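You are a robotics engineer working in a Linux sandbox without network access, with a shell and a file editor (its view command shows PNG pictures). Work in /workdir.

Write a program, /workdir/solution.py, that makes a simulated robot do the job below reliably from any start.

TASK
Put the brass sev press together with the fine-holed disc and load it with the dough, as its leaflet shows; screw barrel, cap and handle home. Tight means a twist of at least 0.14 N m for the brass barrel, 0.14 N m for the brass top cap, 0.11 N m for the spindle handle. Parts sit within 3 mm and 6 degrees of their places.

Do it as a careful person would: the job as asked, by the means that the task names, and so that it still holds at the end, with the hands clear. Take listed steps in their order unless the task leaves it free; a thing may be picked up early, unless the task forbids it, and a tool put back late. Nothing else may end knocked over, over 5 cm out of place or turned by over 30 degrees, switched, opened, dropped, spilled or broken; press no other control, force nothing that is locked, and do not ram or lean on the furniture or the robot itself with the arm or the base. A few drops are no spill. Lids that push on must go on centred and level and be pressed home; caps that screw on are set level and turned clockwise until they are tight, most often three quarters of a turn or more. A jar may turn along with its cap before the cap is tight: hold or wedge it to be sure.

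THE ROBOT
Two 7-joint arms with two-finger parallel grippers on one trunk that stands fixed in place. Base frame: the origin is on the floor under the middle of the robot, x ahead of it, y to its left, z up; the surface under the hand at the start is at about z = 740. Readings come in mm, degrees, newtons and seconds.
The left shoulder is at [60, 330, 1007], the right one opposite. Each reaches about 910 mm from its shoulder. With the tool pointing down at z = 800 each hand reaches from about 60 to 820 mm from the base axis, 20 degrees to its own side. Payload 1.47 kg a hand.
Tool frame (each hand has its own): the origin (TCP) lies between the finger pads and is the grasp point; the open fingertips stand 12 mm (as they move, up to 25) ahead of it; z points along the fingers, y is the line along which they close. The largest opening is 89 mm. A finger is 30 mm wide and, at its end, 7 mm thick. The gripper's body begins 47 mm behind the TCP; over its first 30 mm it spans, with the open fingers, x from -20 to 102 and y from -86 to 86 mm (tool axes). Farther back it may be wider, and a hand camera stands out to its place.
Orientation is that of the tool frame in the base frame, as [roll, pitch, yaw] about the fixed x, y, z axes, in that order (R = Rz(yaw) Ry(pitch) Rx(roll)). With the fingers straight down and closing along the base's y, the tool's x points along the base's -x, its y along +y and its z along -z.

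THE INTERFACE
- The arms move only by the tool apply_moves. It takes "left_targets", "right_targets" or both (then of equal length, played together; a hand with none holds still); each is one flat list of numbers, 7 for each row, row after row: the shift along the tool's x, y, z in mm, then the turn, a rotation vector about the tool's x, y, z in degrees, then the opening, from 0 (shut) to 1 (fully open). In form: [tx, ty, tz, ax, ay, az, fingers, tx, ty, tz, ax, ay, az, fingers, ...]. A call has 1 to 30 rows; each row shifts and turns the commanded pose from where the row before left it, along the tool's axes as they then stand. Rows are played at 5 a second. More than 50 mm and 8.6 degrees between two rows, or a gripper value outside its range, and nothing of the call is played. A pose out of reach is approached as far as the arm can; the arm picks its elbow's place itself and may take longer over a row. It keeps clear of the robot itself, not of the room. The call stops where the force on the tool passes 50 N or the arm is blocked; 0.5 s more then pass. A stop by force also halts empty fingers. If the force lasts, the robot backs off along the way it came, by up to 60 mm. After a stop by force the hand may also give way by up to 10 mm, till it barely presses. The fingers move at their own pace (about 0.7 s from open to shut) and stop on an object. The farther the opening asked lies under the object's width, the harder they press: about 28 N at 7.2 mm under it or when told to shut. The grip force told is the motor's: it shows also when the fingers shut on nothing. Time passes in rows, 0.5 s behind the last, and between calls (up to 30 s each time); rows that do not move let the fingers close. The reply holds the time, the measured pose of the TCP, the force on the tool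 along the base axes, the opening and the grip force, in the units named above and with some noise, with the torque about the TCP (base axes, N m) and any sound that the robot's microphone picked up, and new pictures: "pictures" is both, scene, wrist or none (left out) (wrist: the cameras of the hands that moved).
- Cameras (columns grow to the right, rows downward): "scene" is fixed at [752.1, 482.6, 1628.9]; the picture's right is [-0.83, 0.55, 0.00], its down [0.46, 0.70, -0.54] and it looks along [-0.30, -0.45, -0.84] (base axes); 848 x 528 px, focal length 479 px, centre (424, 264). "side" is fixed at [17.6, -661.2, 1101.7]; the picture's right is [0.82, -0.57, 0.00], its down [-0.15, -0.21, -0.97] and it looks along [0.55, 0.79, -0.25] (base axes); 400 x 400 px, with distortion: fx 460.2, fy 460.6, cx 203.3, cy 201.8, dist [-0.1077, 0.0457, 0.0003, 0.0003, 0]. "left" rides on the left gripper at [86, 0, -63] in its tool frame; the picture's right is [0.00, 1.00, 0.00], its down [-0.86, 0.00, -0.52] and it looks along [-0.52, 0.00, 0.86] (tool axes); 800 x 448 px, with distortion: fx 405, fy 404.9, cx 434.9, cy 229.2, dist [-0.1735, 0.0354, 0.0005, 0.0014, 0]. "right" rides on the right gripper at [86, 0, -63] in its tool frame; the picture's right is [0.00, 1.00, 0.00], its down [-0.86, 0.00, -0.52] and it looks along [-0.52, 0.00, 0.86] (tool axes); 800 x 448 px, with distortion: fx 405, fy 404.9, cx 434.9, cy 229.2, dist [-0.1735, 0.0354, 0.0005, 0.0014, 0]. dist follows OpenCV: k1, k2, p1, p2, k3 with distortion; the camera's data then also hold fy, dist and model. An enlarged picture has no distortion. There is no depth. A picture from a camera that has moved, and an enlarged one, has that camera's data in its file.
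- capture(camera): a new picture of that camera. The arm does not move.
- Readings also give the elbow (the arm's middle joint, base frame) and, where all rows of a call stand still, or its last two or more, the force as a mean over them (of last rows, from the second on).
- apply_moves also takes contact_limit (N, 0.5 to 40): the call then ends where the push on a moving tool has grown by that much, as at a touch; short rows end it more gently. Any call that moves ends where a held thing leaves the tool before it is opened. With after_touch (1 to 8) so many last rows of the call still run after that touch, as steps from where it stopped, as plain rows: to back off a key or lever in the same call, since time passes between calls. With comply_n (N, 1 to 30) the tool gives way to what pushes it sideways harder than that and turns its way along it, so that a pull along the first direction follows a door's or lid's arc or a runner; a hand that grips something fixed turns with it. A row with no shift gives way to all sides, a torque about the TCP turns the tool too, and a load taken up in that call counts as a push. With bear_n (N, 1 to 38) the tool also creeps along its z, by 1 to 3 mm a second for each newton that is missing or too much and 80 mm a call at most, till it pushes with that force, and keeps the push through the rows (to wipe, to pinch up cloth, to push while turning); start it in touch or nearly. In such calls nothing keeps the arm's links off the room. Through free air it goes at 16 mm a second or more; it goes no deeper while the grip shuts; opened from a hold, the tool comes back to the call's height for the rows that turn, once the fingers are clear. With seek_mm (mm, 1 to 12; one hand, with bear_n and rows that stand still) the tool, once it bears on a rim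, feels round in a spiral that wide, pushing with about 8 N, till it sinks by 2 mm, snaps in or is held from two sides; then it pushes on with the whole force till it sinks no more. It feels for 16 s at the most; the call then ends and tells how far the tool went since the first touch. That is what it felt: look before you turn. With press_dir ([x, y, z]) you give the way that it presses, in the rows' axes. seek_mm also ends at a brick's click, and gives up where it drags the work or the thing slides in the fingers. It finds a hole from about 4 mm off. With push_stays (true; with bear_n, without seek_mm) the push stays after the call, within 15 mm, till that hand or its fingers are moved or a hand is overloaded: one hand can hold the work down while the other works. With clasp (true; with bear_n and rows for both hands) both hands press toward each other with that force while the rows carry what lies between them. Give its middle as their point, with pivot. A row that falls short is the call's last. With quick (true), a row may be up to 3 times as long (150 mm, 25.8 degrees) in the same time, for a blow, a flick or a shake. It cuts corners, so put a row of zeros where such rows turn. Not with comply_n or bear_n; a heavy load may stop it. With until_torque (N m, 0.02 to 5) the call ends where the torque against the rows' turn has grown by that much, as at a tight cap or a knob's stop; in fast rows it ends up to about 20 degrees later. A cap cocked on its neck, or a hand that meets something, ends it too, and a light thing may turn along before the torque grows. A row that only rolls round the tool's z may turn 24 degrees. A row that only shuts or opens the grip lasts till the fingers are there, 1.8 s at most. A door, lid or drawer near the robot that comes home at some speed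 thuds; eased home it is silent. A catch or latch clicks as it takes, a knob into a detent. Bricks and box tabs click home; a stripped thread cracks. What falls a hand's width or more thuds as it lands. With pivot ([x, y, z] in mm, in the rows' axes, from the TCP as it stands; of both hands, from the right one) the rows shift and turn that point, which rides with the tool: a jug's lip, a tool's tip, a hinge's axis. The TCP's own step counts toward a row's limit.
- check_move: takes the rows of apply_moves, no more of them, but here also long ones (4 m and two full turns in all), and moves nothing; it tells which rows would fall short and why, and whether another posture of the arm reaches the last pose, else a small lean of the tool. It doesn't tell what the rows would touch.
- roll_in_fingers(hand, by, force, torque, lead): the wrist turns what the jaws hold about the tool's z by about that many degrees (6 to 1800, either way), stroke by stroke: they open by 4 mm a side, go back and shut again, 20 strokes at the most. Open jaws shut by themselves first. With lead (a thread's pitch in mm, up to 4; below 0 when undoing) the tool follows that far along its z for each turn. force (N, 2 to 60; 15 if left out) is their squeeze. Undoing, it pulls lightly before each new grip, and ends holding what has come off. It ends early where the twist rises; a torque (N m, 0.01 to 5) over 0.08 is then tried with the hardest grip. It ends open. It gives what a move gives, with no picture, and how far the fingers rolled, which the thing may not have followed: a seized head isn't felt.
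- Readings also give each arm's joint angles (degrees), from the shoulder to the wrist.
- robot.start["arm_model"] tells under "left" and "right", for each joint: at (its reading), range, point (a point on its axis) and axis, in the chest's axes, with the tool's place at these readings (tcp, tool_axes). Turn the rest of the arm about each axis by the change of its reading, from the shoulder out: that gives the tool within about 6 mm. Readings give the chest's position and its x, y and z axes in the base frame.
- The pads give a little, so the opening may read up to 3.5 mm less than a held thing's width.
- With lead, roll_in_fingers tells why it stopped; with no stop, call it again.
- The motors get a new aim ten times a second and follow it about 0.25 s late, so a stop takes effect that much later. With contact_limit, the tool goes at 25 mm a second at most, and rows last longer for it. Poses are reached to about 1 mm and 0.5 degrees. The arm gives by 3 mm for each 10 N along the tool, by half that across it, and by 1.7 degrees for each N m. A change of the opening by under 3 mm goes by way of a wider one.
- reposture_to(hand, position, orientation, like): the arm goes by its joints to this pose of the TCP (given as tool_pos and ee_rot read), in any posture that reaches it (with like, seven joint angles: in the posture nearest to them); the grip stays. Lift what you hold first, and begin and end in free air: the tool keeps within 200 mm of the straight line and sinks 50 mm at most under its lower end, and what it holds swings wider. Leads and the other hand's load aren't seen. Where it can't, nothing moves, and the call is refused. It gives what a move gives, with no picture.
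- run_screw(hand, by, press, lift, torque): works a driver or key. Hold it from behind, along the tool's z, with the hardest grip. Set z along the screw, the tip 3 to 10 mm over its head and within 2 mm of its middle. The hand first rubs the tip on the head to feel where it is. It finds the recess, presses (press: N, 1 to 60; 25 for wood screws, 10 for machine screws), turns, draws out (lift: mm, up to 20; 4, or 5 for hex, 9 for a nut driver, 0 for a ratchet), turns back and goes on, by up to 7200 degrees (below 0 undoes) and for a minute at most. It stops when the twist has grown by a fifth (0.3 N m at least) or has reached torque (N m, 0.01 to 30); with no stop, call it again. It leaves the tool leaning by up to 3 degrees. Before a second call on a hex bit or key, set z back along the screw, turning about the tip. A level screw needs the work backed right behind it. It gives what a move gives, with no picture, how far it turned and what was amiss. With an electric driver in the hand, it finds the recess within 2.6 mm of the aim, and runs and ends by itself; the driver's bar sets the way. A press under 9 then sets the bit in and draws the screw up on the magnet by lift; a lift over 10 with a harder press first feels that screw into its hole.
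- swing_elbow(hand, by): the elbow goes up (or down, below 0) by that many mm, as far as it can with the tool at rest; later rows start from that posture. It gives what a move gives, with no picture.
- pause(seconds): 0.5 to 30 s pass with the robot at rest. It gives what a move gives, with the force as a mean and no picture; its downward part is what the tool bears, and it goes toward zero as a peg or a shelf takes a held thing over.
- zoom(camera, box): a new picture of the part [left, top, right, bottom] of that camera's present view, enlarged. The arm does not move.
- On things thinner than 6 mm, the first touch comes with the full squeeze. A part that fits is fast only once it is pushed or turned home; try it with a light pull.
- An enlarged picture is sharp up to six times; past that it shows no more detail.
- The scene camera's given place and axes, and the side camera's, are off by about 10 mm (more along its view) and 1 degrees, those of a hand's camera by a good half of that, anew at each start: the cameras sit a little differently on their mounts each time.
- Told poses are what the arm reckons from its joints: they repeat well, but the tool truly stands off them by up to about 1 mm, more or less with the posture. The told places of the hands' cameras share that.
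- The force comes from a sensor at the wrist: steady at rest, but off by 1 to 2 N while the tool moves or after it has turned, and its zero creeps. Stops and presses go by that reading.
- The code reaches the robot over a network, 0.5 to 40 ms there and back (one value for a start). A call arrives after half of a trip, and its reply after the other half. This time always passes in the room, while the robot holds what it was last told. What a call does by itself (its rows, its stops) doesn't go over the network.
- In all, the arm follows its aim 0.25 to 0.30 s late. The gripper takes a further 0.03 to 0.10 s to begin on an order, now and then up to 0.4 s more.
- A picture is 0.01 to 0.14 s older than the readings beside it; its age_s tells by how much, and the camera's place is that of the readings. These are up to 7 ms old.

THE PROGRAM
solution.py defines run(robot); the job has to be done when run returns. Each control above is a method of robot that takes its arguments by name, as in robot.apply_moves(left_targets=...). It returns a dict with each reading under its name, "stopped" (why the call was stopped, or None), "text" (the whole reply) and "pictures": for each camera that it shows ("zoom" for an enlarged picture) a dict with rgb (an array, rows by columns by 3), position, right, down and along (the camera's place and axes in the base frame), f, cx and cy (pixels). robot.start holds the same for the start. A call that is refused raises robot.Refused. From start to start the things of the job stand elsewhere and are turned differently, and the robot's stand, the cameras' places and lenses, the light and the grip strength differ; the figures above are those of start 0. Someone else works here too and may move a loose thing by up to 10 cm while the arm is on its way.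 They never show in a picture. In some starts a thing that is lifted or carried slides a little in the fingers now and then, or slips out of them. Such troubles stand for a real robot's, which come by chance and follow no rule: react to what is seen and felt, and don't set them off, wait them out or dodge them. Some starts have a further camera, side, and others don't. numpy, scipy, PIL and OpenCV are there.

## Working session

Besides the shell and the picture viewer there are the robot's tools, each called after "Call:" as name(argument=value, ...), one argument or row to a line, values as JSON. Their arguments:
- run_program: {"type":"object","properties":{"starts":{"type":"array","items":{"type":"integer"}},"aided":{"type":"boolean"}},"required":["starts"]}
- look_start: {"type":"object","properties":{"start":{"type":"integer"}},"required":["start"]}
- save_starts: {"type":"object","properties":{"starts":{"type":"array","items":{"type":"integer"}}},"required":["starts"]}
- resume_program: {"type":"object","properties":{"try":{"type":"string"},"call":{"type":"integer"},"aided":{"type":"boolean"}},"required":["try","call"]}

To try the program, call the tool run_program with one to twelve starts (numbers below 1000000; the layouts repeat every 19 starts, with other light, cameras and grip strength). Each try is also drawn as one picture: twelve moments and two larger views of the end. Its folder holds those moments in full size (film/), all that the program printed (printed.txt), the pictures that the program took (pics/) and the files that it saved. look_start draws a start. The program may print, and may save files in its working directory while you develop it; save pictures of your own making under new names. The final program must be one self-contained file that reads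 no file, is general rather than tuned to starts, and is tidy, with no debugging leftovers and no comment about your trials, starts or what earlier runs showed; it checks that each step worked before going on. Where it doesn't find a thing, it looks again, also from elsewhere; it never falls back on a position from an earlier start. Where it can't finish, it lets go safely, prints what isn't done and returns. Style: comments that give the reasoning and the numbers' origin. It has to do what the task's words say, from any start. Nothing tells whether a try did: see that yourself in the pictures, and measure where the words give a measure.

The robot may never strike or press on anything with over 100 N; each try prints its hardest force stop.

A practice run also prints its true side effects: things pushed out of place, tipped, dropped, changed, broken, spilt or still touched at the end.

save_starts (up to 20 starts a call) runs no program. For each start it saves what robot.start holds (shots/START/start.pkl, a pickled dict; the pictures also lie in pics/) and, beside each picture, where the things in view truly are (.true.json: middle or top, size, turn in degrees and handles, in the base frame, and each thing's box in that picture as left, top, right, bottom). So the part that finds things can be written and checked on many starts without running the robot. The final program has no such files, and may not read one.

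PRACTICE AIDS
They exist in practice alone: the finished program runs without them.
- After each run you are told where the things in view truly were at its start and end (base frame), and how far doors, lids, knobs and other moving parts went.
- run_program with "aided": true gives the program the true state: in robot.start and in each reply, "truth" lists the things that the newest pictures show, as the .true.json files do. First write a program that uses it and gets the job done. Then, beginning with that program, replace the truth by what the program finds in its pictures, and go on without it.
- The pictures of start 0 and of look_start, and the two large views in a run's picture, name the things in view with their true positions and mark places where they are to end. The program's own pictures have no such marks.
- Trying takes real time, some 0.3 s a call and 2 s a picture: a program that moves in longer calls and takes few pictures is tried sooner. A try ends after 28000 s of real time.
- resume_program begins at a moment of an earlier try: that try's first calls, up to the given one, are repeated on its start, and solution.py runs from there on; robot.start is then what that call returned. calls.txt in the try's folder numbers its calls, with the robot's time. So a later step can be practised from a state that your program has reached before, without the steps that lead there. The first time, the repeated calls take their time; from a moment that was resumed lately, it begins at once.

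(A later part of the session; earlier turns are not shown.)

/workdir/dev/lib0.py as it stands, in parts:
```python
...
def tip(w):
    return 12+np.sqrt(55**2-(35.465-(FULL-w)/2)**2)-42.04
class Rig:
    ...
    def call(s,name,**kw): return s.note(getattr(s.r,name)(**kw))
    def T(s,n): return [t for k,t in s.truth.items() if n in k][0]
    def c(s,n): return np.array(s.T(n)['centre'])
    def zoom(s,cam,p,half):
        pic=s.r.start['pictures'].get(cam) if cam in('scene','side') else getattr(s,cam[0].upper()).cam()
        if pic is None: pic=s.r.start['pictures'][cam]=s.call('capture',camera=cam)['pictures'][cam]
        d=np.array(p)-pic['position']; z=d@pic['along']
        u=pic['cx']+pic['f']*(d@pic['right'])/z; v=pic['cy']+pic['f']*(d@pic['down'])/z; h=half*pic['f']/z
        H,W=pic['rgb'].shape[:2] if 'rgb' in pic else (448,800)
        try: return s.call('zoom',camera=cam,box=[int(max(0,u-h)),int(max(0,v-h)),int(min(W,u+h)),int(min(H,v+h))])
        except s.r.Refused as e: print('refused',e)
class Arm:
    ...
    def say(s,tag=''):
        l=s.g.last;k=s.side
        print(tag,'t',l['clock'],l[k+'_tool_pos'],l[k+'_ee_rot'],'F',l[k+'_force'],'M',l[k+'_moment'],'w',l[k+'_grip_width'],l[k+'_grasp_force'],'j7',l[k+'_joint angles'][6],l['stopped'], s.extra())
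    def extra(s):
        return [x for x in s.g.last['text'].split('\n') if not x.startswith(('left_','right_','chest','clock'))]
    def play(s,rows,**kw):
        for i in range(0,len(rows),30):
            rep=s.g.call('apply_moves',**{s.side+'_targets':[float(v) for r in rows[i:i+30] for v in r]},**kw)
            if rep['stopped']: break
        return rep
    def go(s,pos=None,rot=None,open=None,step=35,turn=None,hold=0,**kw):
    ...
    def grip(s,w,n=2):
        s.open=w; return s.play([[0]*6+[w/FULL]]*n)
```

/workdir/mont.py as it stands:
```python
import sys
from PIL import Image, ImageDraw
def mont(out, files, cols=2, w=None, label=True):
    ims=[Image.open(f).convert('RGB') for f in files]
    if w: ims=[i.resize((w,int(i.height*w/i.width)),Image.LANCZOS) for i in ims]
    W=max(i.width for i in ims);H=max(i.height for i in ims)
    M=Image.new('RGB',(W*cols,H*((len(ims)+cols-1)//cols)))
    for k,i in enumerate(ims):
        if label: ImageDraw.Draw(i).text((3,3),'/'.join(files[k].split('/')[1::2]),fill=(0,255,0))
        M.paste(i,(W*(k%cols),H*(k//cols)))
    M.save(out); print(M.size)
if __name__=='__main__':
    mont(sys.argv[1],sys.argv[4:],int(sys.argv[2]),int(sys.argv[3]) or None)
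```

```bash
cd /workdir; grep -v dict_keys runs/003_start0/printed.txt | cut -c1-130; python3 mont.py my/a.png 3 600 runs/003_start0/pics/*zoom.png; cat runs/003_start0/pics/002_zoom.json; ls runs/003_start0/pics | grep png | tr '\n' ' '
```

```text
 t 2.0 [329.3, -330.5, 1049.7] [180.0, 0.0, -180.0] F [-0.2, 0.0, 0.3] M [0.0, -0.02, 0.0] w 88.9 0.1 j7 -153.2 None ["right joint
shot t 3.5 [433.2, 90.9, 899.3] [179.8, -0.1, -180.0] F [0.1, 0.1, 0.2] M [-0.02, 0.01, 0.0] w 88.9 0.0 j7 -147.2 None ["left join
shot t 6.5 [433.1, 91.5, 900.0] [179.9, 0.0, -89.8] F [-0.4, 0.1, 0.4] M [-0.01, 0.02, 0.11] w 88.9 0.1 j7 -57.2 None ["left joint
shot t 9.5 [433.1, 91.6, 899.8] [179.9, 0.1, -0.1] F [-0.3, 0.1, 0.5] M [0.0, 0.05, 0.15] w 88.9 0.1 j7 32.3 None ["left joints al
shot t 12.5 [422.5, 340.4, 900.8] [-179.8, -0.1, -90.0] F [-0.6, 0.2, 0.3] M [-0.02, -0.02, 0.12] w 88.9 0.0 j7 -80.9 None ["left 
shot t 14.8 [520.8, 180.3, 920.1] [179.7, 0.0, -160.3] F [-0.1, 0.1, 0.0] M [-0.01, -0.01, 0.03] w 88.9 0.1 j7 -145.2 None ["left 
pre t 18.6 [330.3, 179.8, 784.8] [179.8, 0.0, -160.1] F [-0.1, 0.2, 0.4] M [-0.04, 0.0, 0.02] w 88.9 0.0 j7 -124.2 None ["left joi
touch 89 12.0 t 24.1 [330.4, 179.6, 762.5] [179.9, 0.0, -160.1] F [-0.3, 0.7, 1.3] M [-0.03, -0.04, 0.01] w 88.9 0.1 j7 -128.2 sto
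pre t 25.5 [329.9, 179.5, 784.7] [179.9, 0.0, -160.1] F [0.1, -0.1, -0.4] M [0.02, 0.02, 0.0] w 58.7 0.1 j7 -124.3 None ["left joi
touch 59 21.0 t 29.1 [330.1, 179.3, 771.6] [179.9, 0.0, -160.1] F [-0.6, 0.5, 1.7] M [-0.02, -0.1, 0.01] w 58.7 0.1 j7 -126.3 stop
pre t 30.4 [330.1, 180.9, 784.8] [179.9, 0.0, -160.1] F [-0.1, -0.1, -0.2] M [0.02, -0.02, 0.0] w 48.8 0.0 j7 -124.4 None ["left j
touch 49 22.7 t 33.6 [330.5, 180.5, 773.1] [179.9, 0.0, -160.1] F [-0.4, -0.1, 0.2] M [0.01, -0.05, 0.0] w 48.8 0.1 j7 -126.1 stop
pre t 35.0 [329.7, 180.6, 784.8] [179.9, 0.0, -160.1] F [0.1, -0.1, 0.1] M [0.02, 0.01, 0.0] w 14.1 0.0 j7 -124.4 None ["left join
touch 14 24.9 t 37.9 [329.9, 180.4, 775.4] [179.9, 0.0, -160.1] F [-0.6, 0.2, 0.2] M [-0.04, -0.07, 0.01] w 14.1 0.0 j7 -125.6 sto
pre t 39.2 [329.5, 180.0, 784.7] [179.9, 0.0, -160.1] F [-0.3, 0.3, -0.1] M [-0.05, -0.04, 0.0] w 0.0 22.9 j7 -124.3 None ["left j
touch 0 24.2 t 42.3 [329.5, 179.8, 774.4] [179.9, 0.0, -160.2] F [-0.2, -0.1, 0.0] M [0.0, -0.03, 0.0] w 0.0 22.5 j7 -125.7 stoppe
shot t 48.5 [515.9, -67.5, 879.9] [-179.8, -0.1, -179.9] F [0.4, -0.4, 0.4] M [0.06, 0.06, 0.0] w 88.9 0.0 j7 -159.4 None ["right 
shot t 50.4 [412.6, -219.6, 879.1] [180.0, 0.0, -179.9] F [0.3, -0.1, 0.2] M [0.0, 0.05, -0.01] w 88.9 0.0 j7 -151.4 None ["right 
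shot t 51.9 [552.7, -223.6, 900.2] [-179.9, -0.2, -179.9] F [0.0, -0.2, 0.1] M [0.02, 0.0, 0.0] w 88.9 0.1 j7 -175.5 None ["right 
shot t 53.1 [472.9, -170.0, 919.9] [-179.9, 0.1, -179.9] F [0.2, -0.3, 0.3] M [0.05, 0.03, 0.0] w 88.9 0.2 j7 -157.4 None ["right 
(1800, 1008)
000_left.png 000_right.png 000_scene.png 000_side.png 003_left.png 004_zoom.png 007_left.png 008_zoom.png 010_left.png 011_zoom.png 014_left.png 015_zoom.png 017_left.png 018_zoom.png 038_zoom.png 041_zoom.png 043_zoom.png 045_zoom.png cat: runs/003_start0/pics/002_zoom.json: No such file or directory
```

View /workdir/my/a.png

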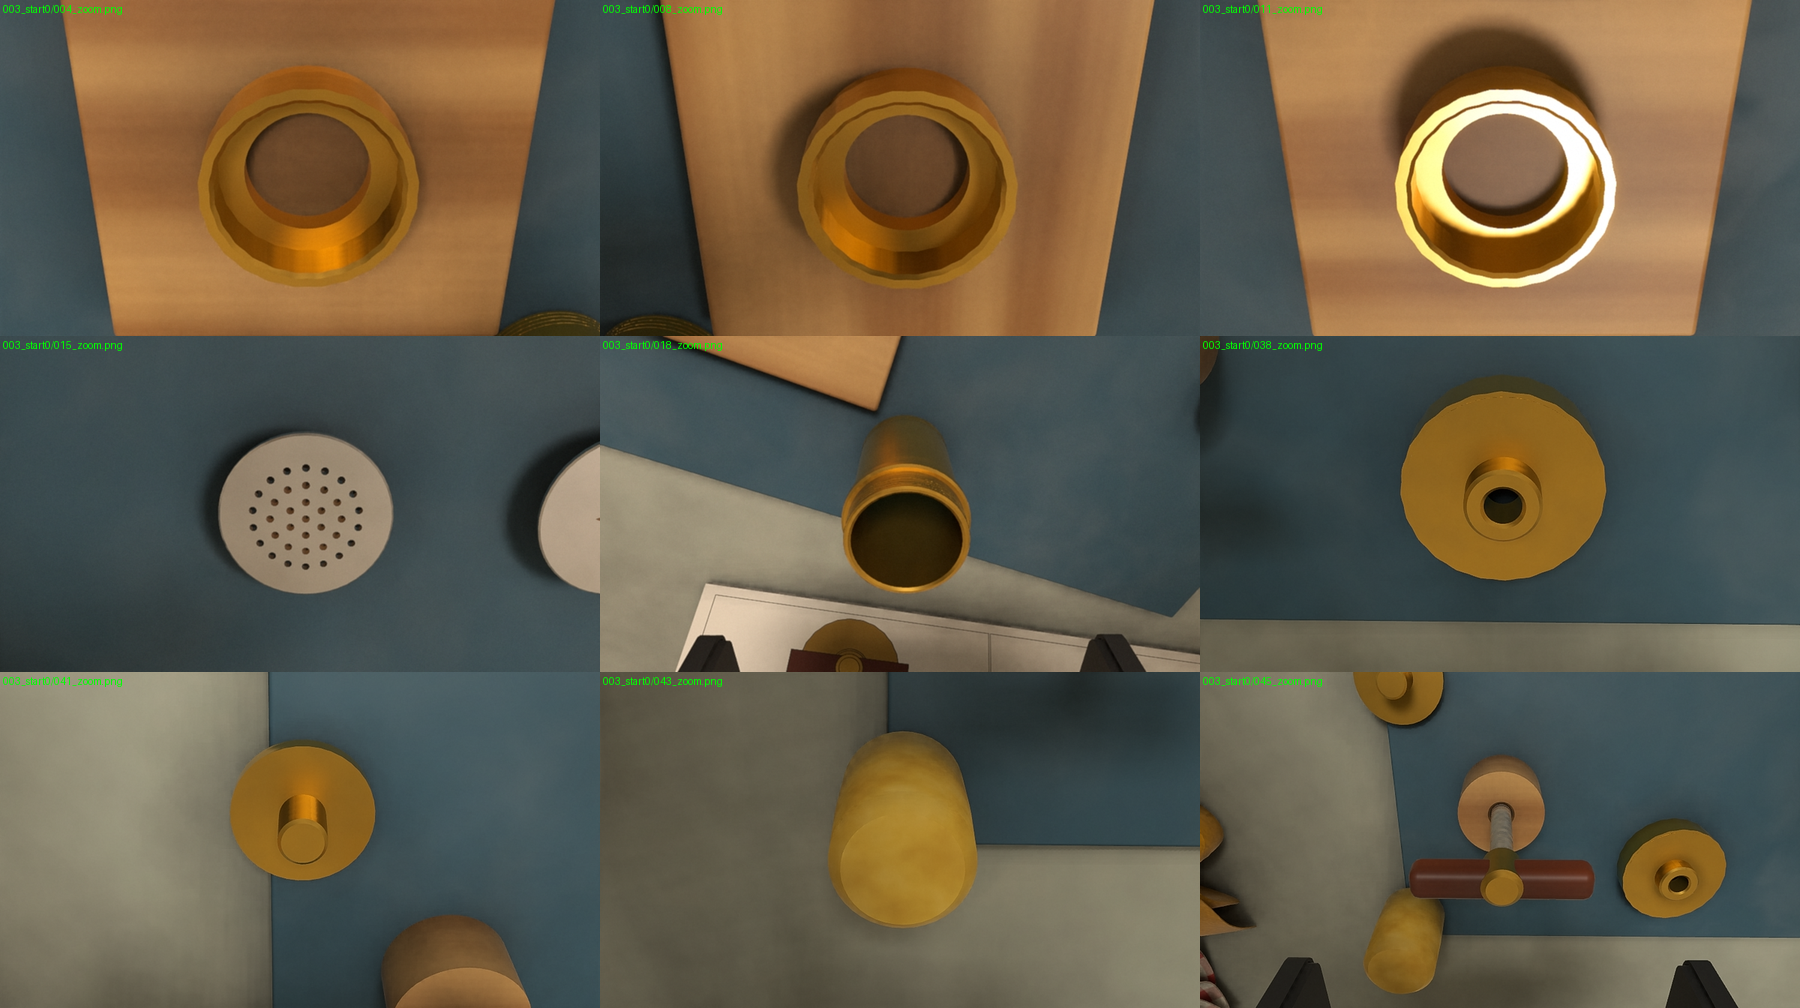

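```bash
cd /workdir; sed -i "s/if not x.startswith(('left_','right_','chest','clock'))/if not x.startswith(('left_','right_','chest','clock','left joints','right joints','stopped in'))/" dev/lib0.py
cat dev/lib0.py - > solution.py <<'E'
def run(robot):
    g=Rig(robot); L,R=g.L,g.R
    def st(*names):
        g.zoom('side',[ring[0],ring[1],830],80)
        for n in names: t=g.T(n); print('   ',n,t['centre'],t['yaw'],t['tilt'],t['foot_top_z'])
    R.go([330,-330,1050])
    ring=g.c('ring'); d=g.c('fine')
    L.go([d[0],d[1],830],open=65,turn=30)
    z=761+tip(49)
    L.go([d[0],d[1],z],step=10); L.go([d[0],d[1],z]); L.grip(45,4); L.say('grip disc')
    L.go([d[0],d[1],850],step=10); L.go([ring[0],ring[1],850]); 
    z=787+tip(49)
    L.go([ring[0],ring[1],z],step=10);L.go([ring[0],ring[1],z]); L.say('over'); st('fine'); g.call('capture',camera='left')
    L.grip(60,3); L.say('let go'); st('fine','ring'); g.call('capture',camera='left')
    b=g.c('barrel')
    L.go([ring[0],ring[1],900],open=75); L.go([b[0],b[1],900]); L.go([b[0],b[1],830],step=15); L.grip(0,4); L.say('grip barrel')
    L.go([b[0],b[1],900],step=15); L.go([ring[0],ring[1],900]); L.go([ring[0],ring[1],872],step=10); L.say('above'); st('barrel');g.call('capture',camera='left')
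    L.go([ring[0],ring[1],845],step=1,contact_limit=4); L.say('touch'); st('barrel','ring')
    L.play([[0]*7]*5,bear_n=10); L.say('bear'); st('barrel','ring')
    for i in range(3):
        g.call('roll_in_fingers',hand='left',by=360,force=25,torque=.2,lead=2); L.say('roll'); st('barrel','ring')
E
```

```text
(no output)
```

Call:
run_program(
  starts=[0],
  aided=true,
)

```text
start 0: the program ran to its end; ended at 40 s after 33 calls; force stops 0; side effects: none; picture: runs/004_start0/film.png
truly, at the start (base frame, mm): brass foot ring middle [433.0, 91.0, 775.0], turned -90.0 degrees; fine-holed disc middle [423.0, 341.0, 763.0], turned -90.0 degrees; gram dough roll middle [552.0, -224.0, 780.0], turned -80.0 degrees; brass piston middle [413.0, -219.0, 762.0], turned 158.0 degrees; brass barrel middle [521.0, 180.0, 797.0], turned -164.0 degrees; brass top cap middle [516.0, -68.0, 763.0], turned -21.0 degrees; spindle handle middle [473.0, -169.0, 802.0], turned -90.0 degrees; slotted disc middle [378.0, 251.0, 763.0], turned -90.0 degrees; blue board middle [403.0, 91.0, 760.0], turned -90.0 degrees; star disc middle [333.0, 341.0, 763.0], turned -90.0 degrees; sev press leaflet middle [722.0, 302.0, 873.0], turned -81.0 degrees; saffron napkin middle [483.0, -412.0, 760.0], its own corners [[573.0, -337.0, 741.0], [464.0, -367.0, 741.0], [414.0, -400.0, 741.0], [534.0, -479.0, 744.0]], 23% lying open
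truly, at the end (base frame, mm): brass foot ring middle [433.0, 91.0, 775.0], turned -90.0 degrees; fine-holed disc middle [432.0, 92.0, 773.0], turned -88.0 degrees; gram dough roll middle [552.0, -224.0, 780.0], turned -80.0 degrees; brass piston middle [413.0, -219.0, 762.0], turned 158.0 degrees; brass barrel middle [523.0, 178.0, 797.0], turned -163.0 degrees; brass top cap middle [516.0, -68.0, 763.0], turned -21.0 degrees; spindle handle middle [473.0, -169.0, 802.0], turned -90.0 degrees; blue board middle [403.0, 91.0, 760.0], turned -90.0 degrees; slotted disc middle [378.0, 251.0, 763.0], turned -90.0 degrees; star disc middle [333.0, 341.0, 763.0], turned -90.0 degrees; saffron napkin middle [483.0, -412.0, 760.0], its own corners [[573.0, -337.0, 741.0], [464.0, -367.0, 741.0], [414.0, -400.0, 741.0], [534.0, -479.0, 744.0]], 23% lying open; sev press leaflet middle [722.0, 302.0, 873.0], turned -81.0 degrees
grip disc t 7.5 [423.7, 340.7, 783.8] [-179.9, -0.1, -150.0] F [-0.2, 0.0, 0.3] M [0.0, -0.02, 0.04] w 48.8 10.8 j7 -153.3 None []
over t 13.8 [432.7, 91.0, 809.4] [-179.9, 0.0, -150.0] F [-0.3, 0.0, 0.2] M [0.02, -0.03, 0.04] w 48.4 9.7 j7 -118.9 None []
    fine [433.0, 91.0, 791.0] -89.0 4 [788.0, 794.0]
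let go t 15.2 [432.7, 90.9, 809.4] [-179.9, -0.1, -150.0] F [-0.3, 0.2, 0.2] M [-0.02, -0.02, 0.04] w 60.5 0.0 j7 -119.0 None []
    fine [432.0, 92.0, 773.0] -88.0 0 [772.0, 774.0]
    ring [433.0, 91.0, 775.0] -90.0 0 [764.0, 786.0]
grip barrel t 20.9 [520.8, 180.2, 829.8] [-180.0, -0.1, -150.0] F [-0.1, -0.1, 0.6] M [0.03, -0.01, 0.07] w 53.9 27.6 j7 -136.5 None []
above t 25.8 [432.7, 90.9, 872.6] [-179.9, 0.0, -149.9] F [-0.1, 0.0, 0.3] M [0.01, 0.01, 0.04] w 0.0 22.6 j7 -117.8 None []
    barrel [523.0, 178.0, 797.0] -163.0 0 [750.0, 845.0]
touch t 31.9 [433.0, 91.3, 844.5] [-179.8, 0.0, -149.9] F [-0.1, -0.1, 0.1] M [0.01, -0.01, 0.0] w 0.0 22.5 j7 -118.4 None []
    barrel [523.0, 178.0, 797.0] -163.0 0 [750.0, 845.0]
    ring [433.0, 91.0, 775.0] -90.0 0 [764.0, 786.0]
bear t 33.5 [433.4, 91.1, 823.5] [-179.8, 0.0, -150.0] F [0.0, -0.3, -0.1] M [0.04, 0.0, 0.0] w 0.0 22.3 j7 -118.9 None []
    barrel [523.0, 178.0, 797.0] -163.0 0 [750.0, 845.0]
    ring [433.0, 91.0, 775.0] -90.0 0 [764.0, 786.0]
roll t 35.5 [433.4, 91.2, 823.7] [-179.8, 0.0, -150.0] F [0.0, 0.1, 0.0] M [-0.01, 0.0, 0.0] w 0.0 22.6 j7 -118.9 the jaws are shut, and hold nothing ['fingers rolled: 0.0', 'strokes: 0', 'stopped: the jaws are shut, and hold nothing']
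    barrel [523.0, 178.0, 797.0] -163.0 0 [750.0, 845.0]
    ring [433.0, 91.0, 775.0] -90.0 0 [764.0, 786.0]
roll t 37.6 [433.4, 91.1, 823.7] [-179.8, 0.0, -150.0] F [0.0, -0.2, -0.2] M [0.03, 0.0, 0.0] w 0.0 23.0 j7 -118.9 the jaws are shut, and hold nothing ['fingers rolled: 0.0', 'strokes: 0', 'stopped: the jaws are shut, and hold nothing']
    barrel [523.0, 178.0, 797.0] -163.0 0 [750.0, 845.0]
    ring [433.0, 91.0, 775.0] -90.0 0 [764.0, 786.0]
roll t 39.6 [433.4, 91.1, 823.7] [-179.8, 0.0, -150.0] F [-0.1, 0.0, -0.2] M [-0.01, -0.02, 0.01] w 0.0 22.2 j7 -118.9 the jaws are shut, and hold nothing ['fingers rolled: 0.0', 'strokes: 0', 'stopped: the jaws are shut, and hold nothing']
    barrel [523.0, 178.0, 797.0] -163.0 0 [750.0, 845.0]
    ring [433.0, 91.0, 775.0] -90.0 0 [764.0, 786.0]
```

```bash
cd /workdir; cat runs/004_start0/calls.txt | head -26; ls runs/004_start0/pics | grep png | tr '\n' ' '; ls runs/004_start0/film; P=runs/004_start0/pics; python3 mont.py my/a.png 3 520 $(ls $P/*.png | grep -v 000_ | head -6)
```

```text
1 1.8 s apply_moves
2 3.7 s apply_moves
3 5.2 s apply_moves
4 6.0 s apply_moves
5 7.5 s apply_moves
6 9.4 s apply_moves
7 11.7 s apply_moves
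8 13.0 s apply_moves
9 13.8 s apply_moves
10 13.8 s zoom
11 13.8 s capture
12 15.2 s apply_moves
13 15.2 s zoom
14 15.2 s capture
15 16.3 s apply_moves
16 17.7 s apply_moves
17 19.2 s apply_moves
18 20.9 s apply_moves
19 23.3 s apply_moves
20 24.6 s apply_moves
21 25.8 s apply_moves
22 25.8 s zoom
23 25.8 s capture
24 31.9 s apply_moves
25 32.0 s zoom
26 33.5 s apply_moves
000_left.png 000_right.png 000_scene.png 000_side.png 012_zoom.png 013_left.png 015_zoom.png 016_left.png 026_zoom.png 027_left.png 030_zoom.png 032_zoom.png 034_zoom.png 037_zoom.png 039_zoom.png 00_0s.png
01_5s.png
02_5s.png
03_12s.png
04_18s.png
05_18s.png
06_23s.png
07_23s.png
08_32s.png
09_38s.png
10_38s.png
11_40s.png
(1560, 1040)
```

View /workdir/my/a.png

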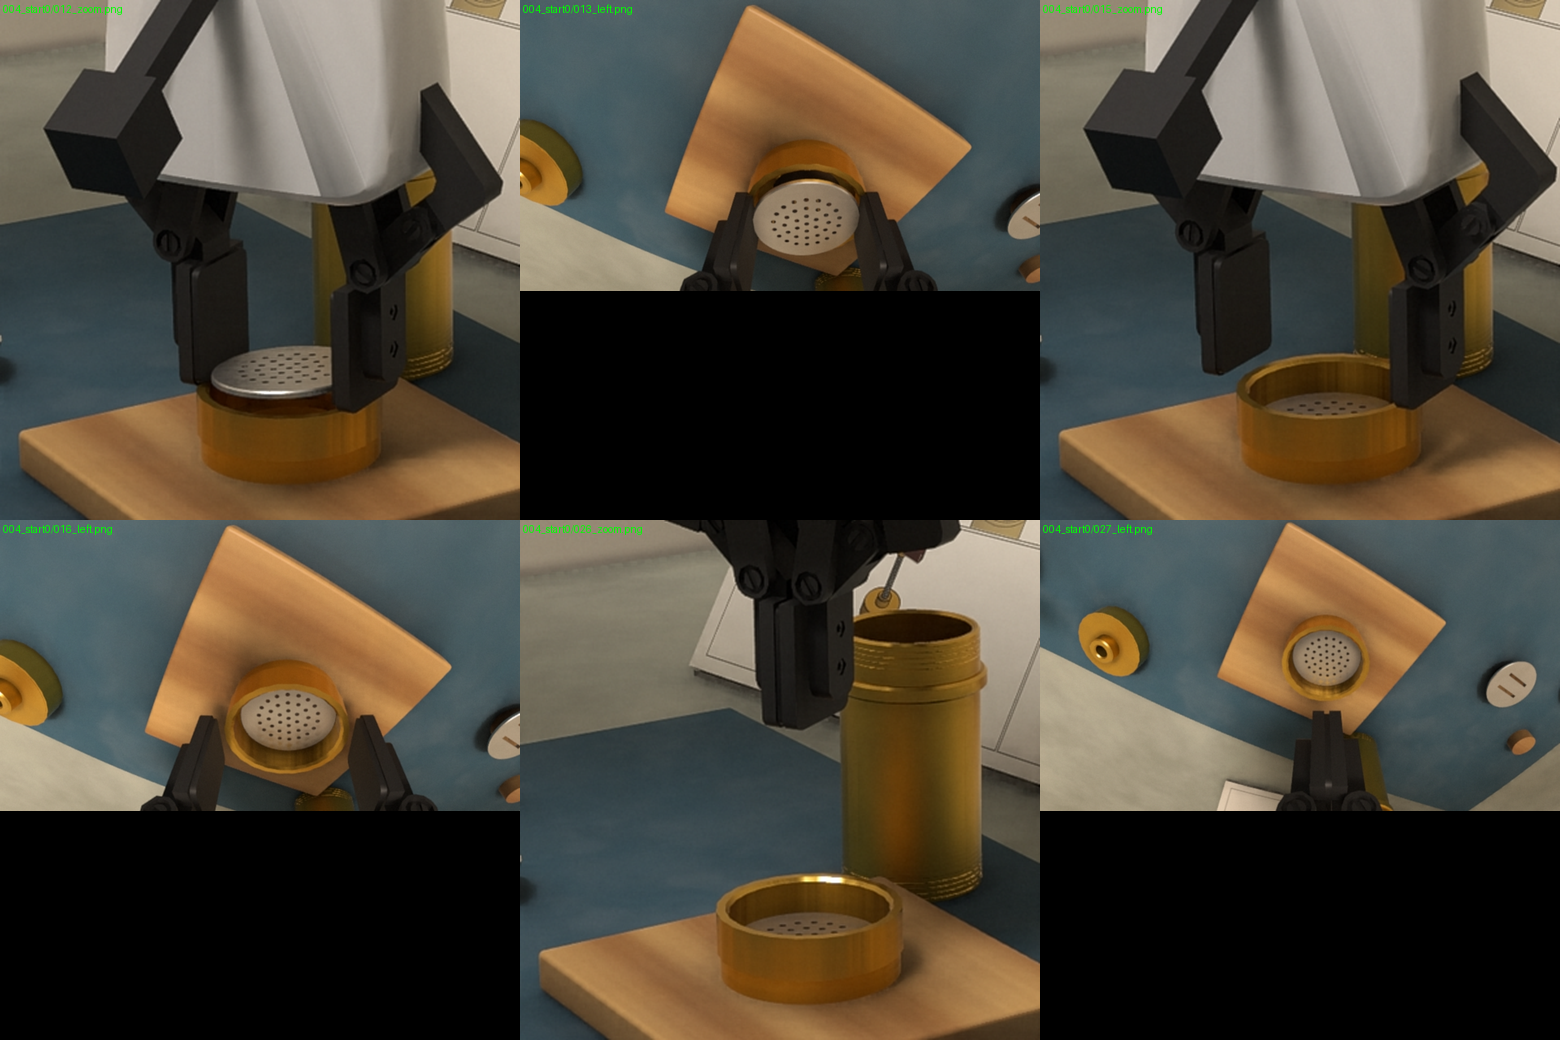

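```bash
cd /workdir; sed -i "s/            if rep\['stopped'\]: break/            if rep['stopped']:\n                if 'contact_limit' not in kw: s.say('STOP')\n                break/" dev/lib0.py
cat dev/lib0.py - > solution.py <<'E'
def run(robot):
    g=Rig(robot); L,R=g.L,g.R
    g.call('capture',camera='scene');g.call('capture',camera='left')
    def st(*names):
        g.zoom('side',[ring[0],ring[1],830],80)
        for n in names: t=g.T(n); print('   ',n,t['centre'],t['yaw'],t['tilt'],t['foot_top_z'])
    ring=g.c('ring'); b=g.c('barrel')
    for i in range(3):
        r=L.go([b[0],b[1],900],step=5); L.say('lift')
        if L.width>30: break
        st('barrel'); b=g.c('barrel')
        L.go([b[0],b[1],900],open=75,hold=3);L.go([b[0],b[1],830],step=15); L.grip(0,4); L.say('grip barrel')
    L.go([ring[0],ring[1],900]); L.go([ring[0],ring[1],872],step=10); L.say('above'); st('barrel');g.call('capture',camera='left')
    L.go([ring[0],ring[1],845],step=1,contact_limit=4); L.say('touch'); st('barrel','ring')
    L.play([[0]*7]*5,bear_n=10); L.say('bear'); st('barrel','ring')
    for i in range(3):
        g.call('roll_in_fingers',hand='left',by=360,force=25,torque=.2,lead=2); L.say('roll'); st('barrel','ring')
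E
```

```text
(no output)
```

Call:
resume_program(
  try="004_start0",
  call=18,
  aided=true,
)

```text
start 0: the program ran to its end; ended at 123 s after 23 calls; force stops 0; side effects: none; picture: runs/005_start0/film.png
truly, at the start (base frame, mm): brass foot ring middle [433.0, 91.0, 775.0], turned -90.0 degrees; fine-holed disc middle [423.0, 341.0, 763.0], turned -90.0 degrees; gram dough roll middle [552.0, -224.0, 780.0], turned -80.0 degrees; brass piston middle [413.0, -219.0, 762.0], turned 158.0 degrees; brass barrel middle [521.0, 180.0, 797.0], turned -164.0 degrees; brass top cap middle [516.0, -68.0, 763.0], turned -21.0 degrees; spindle handle middle [473.0, -169.0, 802.0], turned -90.0 degrees; slotted disc middle [378.0, 251.0, 763.0], turned -90.0 degrees; blue board middle [403.0, 91.0, 760.0], turned -90.0 degrees; star disc middle [333.0, 341.0, 763.0], turned -90.0 degrees; sev press leaflet middle [722.0, 302.0, 873.0], turned -81.0 degrees; saffron napkin middle [483.0, -412.0, 760.0], its own corners [[573.0, -337.0, 741.0], [464.0, -367.0, 741.0], [414.0, -400.0, 741.0], [534.0, -479.0, 744.0]], 23% lying open
truly, at the end (base frame, mm): brass foot ring middle [432.0, 94.0, 775.0], turned -112.0 degrees; fine-holed disc middle [432.0, 95.0, 773.0], turned -110.0 degrees; gram dough roll middle [552.0, -224.0, 780.0], turned -80.0 degrees; brass piston middle [413.0, -219.0, 762.0], turned 158.0 degrees; brass barrel middle [432.0, 94.0, 822.0], turned -161.0 degrees; brass top cap middle [516.0, -68.0, 763.0], turned -21.0 degrees; spindle handle middle [473.0, -169.0, 802.0], turned -90.0 degrees; blue board middle [403.0, 91.0, 760.0], turned -90.0 degrees; slotted disc middle [378.0, 251.0, 763.0], turned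 -90.0 degrees; star disc middle [333.0, 341.0, 763.0], turned -90.0 degrees; saffron napkin middle [483.0, -412.0, 760.0], its own corners [[573.0, -337.0, 741.0], [464.0, -367.0, 741.0], [414.0, -400.0, 741.0], [534.0, -479.0, 744.0]], 23% lying open; sev press leaflet middle [722.0, 302.0, 873.0], turned -81.0 degrees
STOP t 24.6 [520.6, 180.2, 896.3] [-179.9, 0.0, -149.9] F [-0.2, 0.0, 0.3] M [0.0, -0.01, 0.05] w 0.0 22.3 j7 -134.1 stopped in row 15 (left hand): the held thing left the tool; the commanded pose is now the measured one []
lift t 24.6 [520.6, 180.2, 896.3] [-179.9, 0.0, -149.9] F [-0.2, 0.0, 0.3] M [0.0, -0.01, 0.05] w 0.0 22.3 j7 -134.1 stopped in row 15 (left hand): the held thing left the tool; the commanded pose is now the measured one []
    barrel [520.0, 179.0, 797.0] -160.0 0 [750.0, 845.0]
grip barrel t 29.2 [519.6, 178.8, 829.7] [-179.9, -0.1, -149.9] F [-0.5, 0.5, 0.3] M [-0.02, -0.08, 0.04] w 53.7 28.0 j7 -135.8 None []
lift t 32.8 [519.6, 179.2, 900.2] [-179.9, -0.1, -149.9] F [0.0, 0.1, -3.1] M [-0.02, 0.02, 0.04] w 53.7 28.3 j7 -133.6 None []
above t 35.2 [433.0, 91.0, 871.7] [-179.9, -0.1, -149.9] F [-0.3, -0.1, -3.1] M [0.02, -0.02, 0.04] w 53.7 27.6 j7 -117.7 None []
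    barrel [433.0, 91.0, 839.0] -160.0 0 [792.0, 887.0]
touch t 38.9 [433.1, 91.1, 858.7] [-179.9, -0.1, -149.9] F [0.4, -0.1, -3.0] M [-0.03, 0.0, 0.0] w 53.7 27.5 j7 -118.0 stopped in row 15 (left hand): the force on the tool changed by as much as was asked; the commanded pose now lies on the row's line, as far along as the tool got []
    barrel [433.0, 91.0, 826.0] -160.0 0 [779.0, 874.0]
    ring [433.0, 91.0, 775.0] -90.0 0 [764.0, 786.0]
bear t 40.4 [433.7, 90.7, 858.6] [-179.9, 0.0, -149.9] F [-3.7, 2.7, 7.0] M [0.07, 0.09, 0.02] w 53.7 27.9 j7 -117.8 None []
    barrel [434.0, 91.0, 826.0] -160.0 0 [779.0, 874.0]
    ring [434.0, 91.0, 775.0] -90.0 0 [764.0, 786.0]
roll t 67.5 [434.0, 92.1, 857.6] [180.0, 0.3, -149.8] F [0.0, 0.0, 0.0] M [0.0, 0.01, 0.0] w 68.4 0.0 j7 -116.6 None ['fingers rolled: 360.0', 'strokes: 3']
    barrel [435.0, 93.0, 825.0] -160.0 0 [777.0, 872.0]
    ring [435.0, 93.0, 775.0] 160.0 0 [764.0, 786.0]
roll t 94.9 [431.7, 92.7, 856.9] [-179.4, 0.3, -149.9] F [0.3, 0.2, 0.0] M [-0.02, 0.04, 0.0] w 68.4 0.1 j7 -116.7 None ['fingers rolled: 360.0', 'strokes: 3']
    barrel [433.0, 94.0, 823.0] -160.0 0 [776.0, 871.0]
    ring [433.0, 94.0, 775.0] 81.0 0 [764.0, 786.0]
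roll t 122.5 [430.0, 92.7, 856.4] [-179.6, 0.1, -150.2] F [0.4, 0.1, 0.2] M [-0.01, 0.06, -0.01] w 68.4 0.0 j7 -116.7 None ['fingers rolled: 360.0', 'strokes: 3']
    barrel [432.0, 94.0, 822.0] -161.0 0 [775.0, 870.0]
    ring [432.0, 94.0, 775.0] -112.0 0 [764.0, 786.0]
```

```bash
cd /workdir; cat runs/005_start0/calls.txt | tail -14
cat dev/lib0.py - > solution.py <<'E'
def run(robot):
    g=Rig(robot); L,R=g.L,g.R
    g.call('capture',camera='left')
    def st(*names):
        g.zoom('side',[ring[0],ring[1],830],80)
        print('    ',[(n,g.T(n)['centre'],g.T(n)['yaw'],g.T(n)['tilt'],g.T(n)['foot_top_z'][0]) for n in names])
    ring=np.array([433,91,775])
    L.open=0
    for i in range(5):
        L.grip(70,2); L.play([[0,0,0,0,0,-22,70/89]]*12); L.grip(0,1); L.say('regrip')
        for k in range(2):
            L.play([[0]*7]*3+[[0,0,0,0,0,11,0]]*12,bear_n=25,push_stays=True); L.say('turn'); st('barrel','ring')
E
```

```text
28 34.1 s apply_moves
29 35.2 s apply_moves
30 35.2 s zoom
31 35.3 s capture
32 38.9 s apply_moves
33 38.9 s zoom
34 40.4 s apply_moves
35 40.4 s zoom
36 67.5 s roll_in_fingers
37 67.5 s zoom
38 94.9 s roll_in_fingers
39 94.9 s zoom
40 122.5 s roll_in_fingers
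41 122.6 s zoom
```

```bash
cd /workdir; sed -i 's/\[\[0,0,0,0,0,-22,70\/89\]\]\*12/[[0,0,0,0,0,-22,70\/89]]*12/' solution.py
```

```text
(no output)
```

Call:
resume_program(
  try="005_start0",
  call=33,
  aided=true,
)

```text
start 0: the program ran to its end; ended at 102 s after 37 calls; force stops 0; side effects: press barrel is still touched; picture: runs/006_start0/film.png
truly, at the start (base frame, mm): brass foot ring middle [433.0, 91.0, 775.0], turned -90.0 degrees; fine-holed disc middle [423.0, 341.0, 763.0], turned -90.0 degrees; gram dough roll middle [552.0, -224.0, 780.0], turned -80.0 degrees; brass piston middle [413.0, -219.0, 762.0], turned 158.0 degrees; brass barrel middle [521.0, 180.0, 797.0], turned -164.0 degrees; brass top cap middle [516.0, -68.0, 763.0], turned -21.0 degrees; spindle handle middle [473.0, -169.0, 802.0], turned -90.0 degrees; slotted disc middle [378.0, 251.0, 763.0], turned -90.0 degrees; blue board middle [403.0, 91.0, 760.0], turned -90.0 degrees; star disc middle [333.0, 341.0, 763.0], turned -90.0 degrees; sev press leaflet middle [722.0, 302.0, 873.0], turned -81.0 degrees; saffron napkin middle [483.0, -412.0, 760.0], its own corners [[573.0, -337.0, 741.0], [464.0, -367.0, 741.0], [414.0, -400.0, 741.0], [534.0, -479.0, 744.0]], 23% lying open
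truly, at the end (base frame, mm): brass foot ring middle [438.0, 88.0, 775.0], turned -100.0 degrees; fine-holed disc middle [438.0, 88.0, 773.0], turned -98.0 degrees; gram dough roll middle [552.0, -224.0, 780.0], turned -80.0 degrees; brass piston middle [413.0, -219.0, 762.0], turned 158.0 degrees; brass barrel middle [438.0, 88.0, 825.0], turned -70.0 degrees; brass top cap middle [516.0, -68.0, 763.0], turned -21.0 degrees; spindle handle middle [473.0, -169.0, 802.0], turned -90.0 degrees; blue board middle [403.0, 91.0, 760.0], turned -90.0 degrees; slotted disc middle [378.0, 251.0, 763.0], turned -90.0 degrees; star disc middle [333.0, 341.0, 763.0], turned -90.0 degrees; saffron napkin middle [483.0, -412.0, 760.0], its own corners [[573.0, -337.0, 741.0], [464.0, -367.0, 741.0], [414.0, -400.0, 741.0], [534.0, -479.0, 744.0]], 23% lying open; sev press leaflet middle [722.0, 302.0, 873.0], turned -81.0 degrees
[0.05, 0.64, 0.02] w 49.9 26.9 j7 -115.7 None []
     [('barrel', [438.0, 89.0, 825.0], -71.0, 0, 777.0), ('ring', [438.0, 90.0, 775.0], -98.0, 0, 764.0)]
regrip t 56.9 [436.1, 91.9, 827.5] [179.9, 0.5, 114.3] F [-3.8, 6.8, 19.2] M [-0.01, 0.09, 0.01] w 56.1 26.2 j7 145.2 None []
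turn t 60.4 [439.7, 87.2, 827.0] [179.9, -0.1, -17.9] F [0.9, -1.0, 23.9] M [0.34, 0.62, 0.14] w 56.1 26.5 j7 15.7 None []
     [('barrel', [438.0, 88.0, 826.0], 62.0, 0, 778.0), ('ring', [438.0, 88.0, 775.0], -100.0, 0, 764.0)]
turn t 64.0 [435.9, 87.0, 826.1] [180.0, 0.0, -149.9] F [-5.1, -0.2, 25.7] M [0.26, 0.51, 0.02] w 56.1 26.8 j7 -113.3 None []
     [('barrel', [438.0, 88.0, 825.0], -70.0, 0, 777.0), ('ring', [438.0, 88.0, 775.0], -100.0, 0, 764.0)]
regrip t 69.5 [437.4, 89.3, 827.7] [179.8, 0.5, 114.1] F [-2.9, 4.5, 26.3] M [0.15, 0.3, 0.01] w 56.1 26.8 j7 145.8 None []
turn t 73.0 [439.4, 87.0, 827.0] [179.8, -0.4, -17.8] F [2.5, -0.8, 22.7] M [0.2, 0.53, 0.14] w 56.1 25.9 j7 16.3 None []
     [('barrel', [437.0, 88.0, 826.0], 62.0, 0, 778.0), ('ring', [438.0, 88.0, 775.0], -100.0, 0, 764.0)]
turn t 76.6 [435.8, 86.9, 826.2] [179.9, 0.0, -150.1] F [-4.8, 0.4, 25.8] M [0.25, 0.53, 0.03] w 56.1 26.5 j7 -112.9 None []
     [('barrel', [438.0, 88.0, 825.0], -70.0, 0, 777.0), ('ring', [438.0, 88.0, 775.0], -100.0, 0, 764.0)]
regrip t 82.3 [437.5, 89.1, 827.4] [179.8, 0.4, 113.9] F [-2.7, 4.4, 26.0] M [0.16, 0.34, 0.02] w 56.1 26.8 j7 146.0 None []
turn t 85.8 [439.6, 86.8, 827.1] [179.7, -0.3, -17.9] F [1.2, -0.4, 25.6] M [0.34, 0.68, 0.13] w 56.1 26.5 j7 16.3 None []
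     [('barrel', [438.0, 88.0, 826.0], 62.0, 0, 778.0), ('ring', [438.0, 88.0, 775.0], -100.0, 0, 764.0)]
turn t 89.4 [435.9, 86.6, 826.0] [179.9, 0.0, -150.0] F [-4.8, 0.4, 26.1] M [0.27, 0.56, 0.03] w 56.1 26.0 j7 -112.3 None []
     [('barrel', [438.0, 88.0, 825.0], -70.0, 0, 777.0), ('ring', [438.0, 88.0, 775.0], -100.0, 0, 764.0)]
regrip t 94.9 [437.7, 89.2, 827.3] [179.8, 0.4, 114.1] F [-2.9, 3.9, 26.3] M [0.14, 0.37, 0.01] w 56.1 26.4 j7 146.4 None []
turn t 98.4 [439.7, 87.0, 826.9] [179.7, -0.3, -18.1] F [1.9, -0.4, 23.6] M [0.29, 0.61, 0.13] w 56.1 26.3 j7 16.5 None []
     [('barrel', [438.0, 88.0, 826.0], 62.0, 1, 778.0), ('ring', [438.0, 88.0, 775.0], -101.0, 1, 764.0)]
turn t 102.0 [436.4, 86.7, 826.3] [179.9, 0.2, -150.0] F [-3.6, -0.4, 25.5] M [0.21, 0.6, 0.03] w 56.1 26.6 j7 -111.8 None []
     [('barrel', [438.0, 88.0, 825.0], -70.0, 0, 777.0), ('ring', [438.0, 88.0, 775.0], -100.0, 0, 764.0)]
```

```bash
cd /workdir; head -5 runs/006_start0/printed.txt; P=runs/006_start0/pics; python3 mont.py my/a.png 3 450 $(ls $P/*zoom.png | tail -10 | head -3)
```

```text
regrip t 43.6 [432.9, 91.4, 868.9] [180.0, -0.1, 114.2] F [0.3, 0.0, 0.0] M [0.0, 0.07, 0.04] w 54.3 27.6 j7 146.6 None []
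turn t 47.7 [436.5, 90.8, 833.4] [180.0, -0.7, -17.7] F [-0.4, 4.0, 14.3] M [0.0, 0.14, 0.07] w 49.9 27.5 j7 15.2 None []
     [('barrel', [437.0, 91.0, 826.0], 62.0, 0, 778.0), ('ring', [437.0, 91.0, 775.0], -95.0, 0, 764.0)]
turn t 51.4 [438.4, 89.5, 832.0] [-179.6, -0.2, -149.9] F [1.3, 4.4, 23.5] M [0.05, 0.64, 0.02] w 49.9 26.9 j7 -115.7 None []
     [('barrel', [438.0, 89.0, 825.0], -71.0, 0, 777.0), ('ring', [438.0, 90.0, 775.0], -98.0, 0, 764.0)]
(1350, 450)
```

View /workdir/my/a.png

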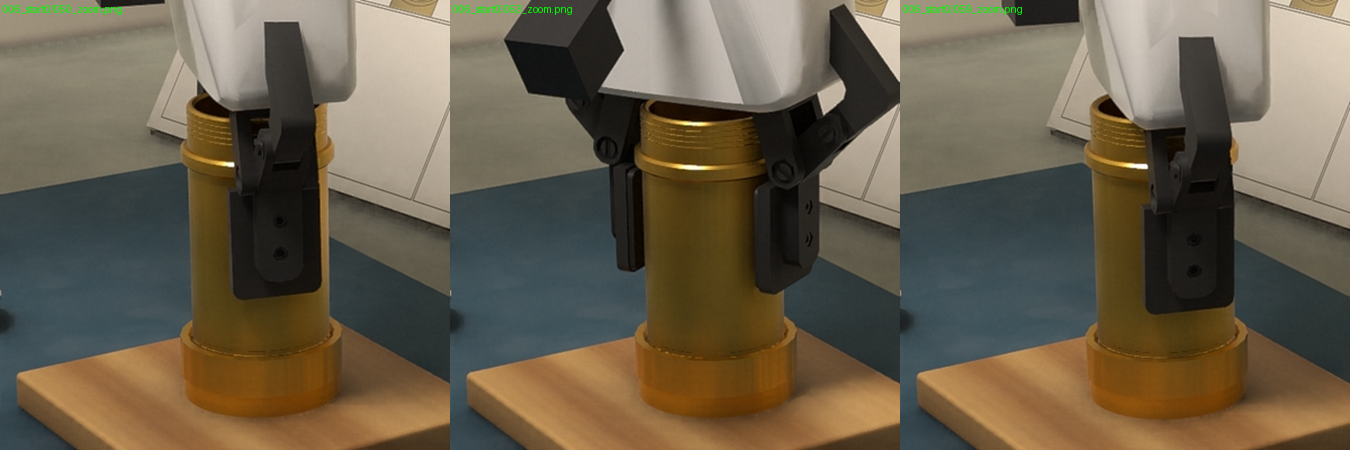

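```bash
cd /workdir; sed -i "s/l\['stopped'\], s.extra()/(l['stopped'] or '')[:75], s.extra()/" dev/lib0.py
cat dev/lib0.py - > solution.py <<'E'
def run(robot):
    g=Rig(robot); L,R=g.L,g.R
    def st(*names):
        g.call('capture',camera='side')
        print('    ',[(n,g.T(n)['centre'],g.T(n)['yaw'],g.T(n)['tilt'],g.T(n)['foot_top_z'][0]) for n in names])
    L.say('start'); st('barrel','ring'); b=g.c('barrel')
    L.grip(70,2); L.say('open')
    for i in range(4):
        b=g.c('barrel')
        L.grip(70,1); L.go([b[0],b[1],b[2]+47.5-10+22.5]); L.play([[0,0,0,0,0,-22,70/89]]*12); L.go([b[0],b[1],b[2]+47.5-10+22.5]); L.grip(0,1); L.say('regrip')
        L.play([[0]*7]*5,bear_n=18,push_stays=True); L.say('bear')
        for k in range(3):
            r=L.play([[0,0,0,0,0,11,0]]*8,bear_n=18,push_stays=True,until_torque=.35); L.say('turn')
            if r['stopped']: break
        st('barrel','ring')
        if r['stopped']: break
    for k in range(3):
        r=L.play([[0,0,0,0,0,1,0]]*5+[[0]*7]*2,bear_n=18,push_stays=True); L.say('more');st('barrel','ring')
E
```

```text
(no output)
```

Call:
resume_program(
  try="005_start0",
  call=33,
  aided=true,
)

```text
start 0: the program ran to its end; ended at 106 s after 48 calls; force stops 0; side effects: press barrel is still touched; picture: runs/007_start0/film.png
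truly, at the start (base frame, mm): brass foot ring middle [433.0, 91.0, 775.0], turned -90.0 degrees; fine-holed disc middle [423.0, 341.0, 763.0], turned -90.0 degrees; gram dough roll middle [552.0, -224.0, 780.0], turned -80.0 degrees; brass piston middle [413.0, -219.0, 762.0], turned 158.0 degrees; brass barrel middle [521.0, 180.0, 797.0], turned -164.0 degrees; brass top cap middle [516.0, -68.0, 763.0], turned -21.0 degrees; spindle handle middle [473.0, -169.0, 802.0], turned -90.0 degrees; slotted disc middle [378.0, 251.0, 763.0], turned -90.0 degrees; blue board middle [403.0, 91.0, 760.0], turned -90.0 degrees; star disc middle [333.0, 341.0, 763.0], turned -90.0 degrees; sev press leaflet middle [722.0, 302.0, 873.0], turned -81.0 degrees; saffron napkin middle [483.0, -412.0, 760.0], its own corners [[573.0, -337.0, 741.0], [464.0, -367.0, 741.0], [414.0, -400.0, 741.0], [534.0, -479.0, 744.0]], 23% lying open
truly, at the end (base frame, mm): brass foot ring middle [441.0, 85.0, 775.0], turned -78.0 degrees; fine-holed disc middle [440.0, 85.0, 773.0], turned -76.0 degrees; gram dough roll middle [552.0, -224.0, 780.0], turned -80.0 degrees; brass piston middle [413.0, -219.0, 762.0], turned 158.0 degrees; brass barrel middle [441.0, 85.0, 822.0], turned -149.0 degrees; brass top cap middle [516.0, -68.0, 763.0], turned -21.0 degrees; spindle handle middle [473.0, -169.0, 802.0], turned -90.0 degrees; blue board middle [403.0, 91.0, 760.0], turned -90.0 degrees; slotted disc middle [378.0, 251.0, 763.0], turned -90.0 degrees; star disc middle [333.0, 341.0, 763.0], turned -90.0 degrees; saffron napkin middle [483.0, -412.0, 760.0], its own corners [[573.0, -337.0, 741.0], [464.0, -367.0, 741.0], [414.0, -400.0, 741.0], [534.0, -479.0, 744.0]], 23% lying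 open; sev press leaflet middle [722.0, 302.0, 873.0], turned -81.0 degrees
 [0.23, 0.32, 0.13] w 49.9 28.1 j7 59.0  []
turn t 67.0 [438.5, 88.9, 879.2] [-180.0, -0.4, -61.9] F [-4.8, 2.4, 17.2] M [0.03, 0.17, 0.1] w 49.9 27.9 j7 -29.3  []
turn t 69.1 [438.4, 88.8, 878.7] [-179.9, 0.5, -149.7] F [-2.9, 1.6, 18.3] M [0.22, 0.3, 0.02] w 49.9 27.8 j7 -116.1  []
     [('barrel', [438.0, 89.0, 823.0], 29.0, 0, 776.0), ('ring', [438.0, 89.0, 775.0], -94.0, 0, 764.0)]
regrip t 76.3 [438.0, 89.2, 883.2] [179.8, 0.0, 114.2] F [0.8, 0.4, 0.0] M [-0.02, 0.11, 0.04] w 49.5 28.1 j7 147.2  []
bear t 77.8 [439.5, 87.5, 879.0] [179.7, 0.3, 114.1] F [-3.2, 2.6, 15.7] M [-0.02, 0.1, 0.04] w 49.5 26.9 j7 147.2  []
turn t 79.9 [438.8, 87.7, 878.3] [-180.0, -0.1, 26.3] F [-5.7, 1.7, 19.5] M [0.21, 0.38, 0.14] w 49.3 26.8 j7 59.5  []
turn t 82.1 [440.1, 88.8, 877.9] [-180.0, -0.4, -61.7] F [-3.6, 2.8, 16.8] M [0.0, 0.21, 0.16] w 49.3 27.0 j7 -28.7  []
turn t 84.2 [440.2, 87.3, 877.6] [-179.9, 0.2, -149.4] F [-2.3, -0.7, 17.4] M [0.22, 0.38, 0.21] w 49.3 27.0 j7 -115.6  []
     [('barrel', [440.0, 87.0, 822.0], 129.0, 0, 775.0), ('ring', [440.0, 87.0, 775.0], -160.0, 0, 764.0)]
regrip t 91.2 [439.5, 87.2, 881.5] [-179.9, -0.1, 113.9] F [0.0, 0.3, 0.1] M [-0.03, 0.03, 0.04] w 49.9 28.1 j7 147.1  []
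bear t 92.7 [440.5, 86.1, 877.3] [-180.0, 0.1, 114.0] F [-4.7, 2.8, 15.7] M [0.1, 0.26, 0.04] w 49.9 27.6 j7 147.2  []
turn t 96.0 [442.3, 85.0, 877.6] [179.9, -0.4, 26.3] F [-0.9, 0.2, 15.5] M [0.22, 0.13, 0.32] w 49.9 28.1 j7 60.3  []
turn t 98.2 [442.7, 82.8, 877.7] [-180.0, -1.0, -61.7] F [-1.3, -2.2, 19.2] M [-0.27, 0.37, 0.31] w 49.9 28.1 j7 -28.3  []
turn t 100.3 [441.2, 84.8, 877.6] [-179.9, 0.4, -149.3] F [-2.8, -0.3, 18.0] M [0.24, 0.28, 0.18] w 49.9 28.0 j7 -114.7  []
     [('barrel', [439.0, 84.0, 822.0], -134.0, 0, 775.0), ('ring', [439.0, 84.0, 775.0], -63.0, 0, 764.0)]
more t 102.2 [442.0, 85.1, 877.5] [-180.0, 0.4, -154.5] F [-2.8, 2.0, 19.3] M [0.06, 0.2, 0.16] w 49.9 27.8 j7 -119.8  []
     [('barrel', [440.0, 84.0, 822.0], -139.0, 0, 775.0), ('ring', [440.0, 84.0, 775.0], -68.0, 0, 764.0)]
more t 104.2 [442.5, 85.4, 877.7] [-179.9, 0.5, -159.5] F [-0.9, 2.2, 16.7] M [0.23, 0.06, 0.18] w 49.9 27.5 j7 -124.9  []
     [('barrel', [441.0, 85.0, 822.0], -144.0, 0, 775.0), ('ring', [441.0, 85.0, 775.0], -73.0, 0, 764.0)]
more t 106.1 [442.4, 85.2, 877.7] [-179.9, 0.5, -164.5] F [-1.2, 0.8, 18.3] M [0.27, 0.06, 0.21] w 49.9 27.2 j7 -130.0  []
     [('barrel', [441.0, 85.0, 822.0], -149.0, 0, 775.0), ('ring', [441.0, 85.0, 775.0], -78.0, 0, 764.0)]
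```

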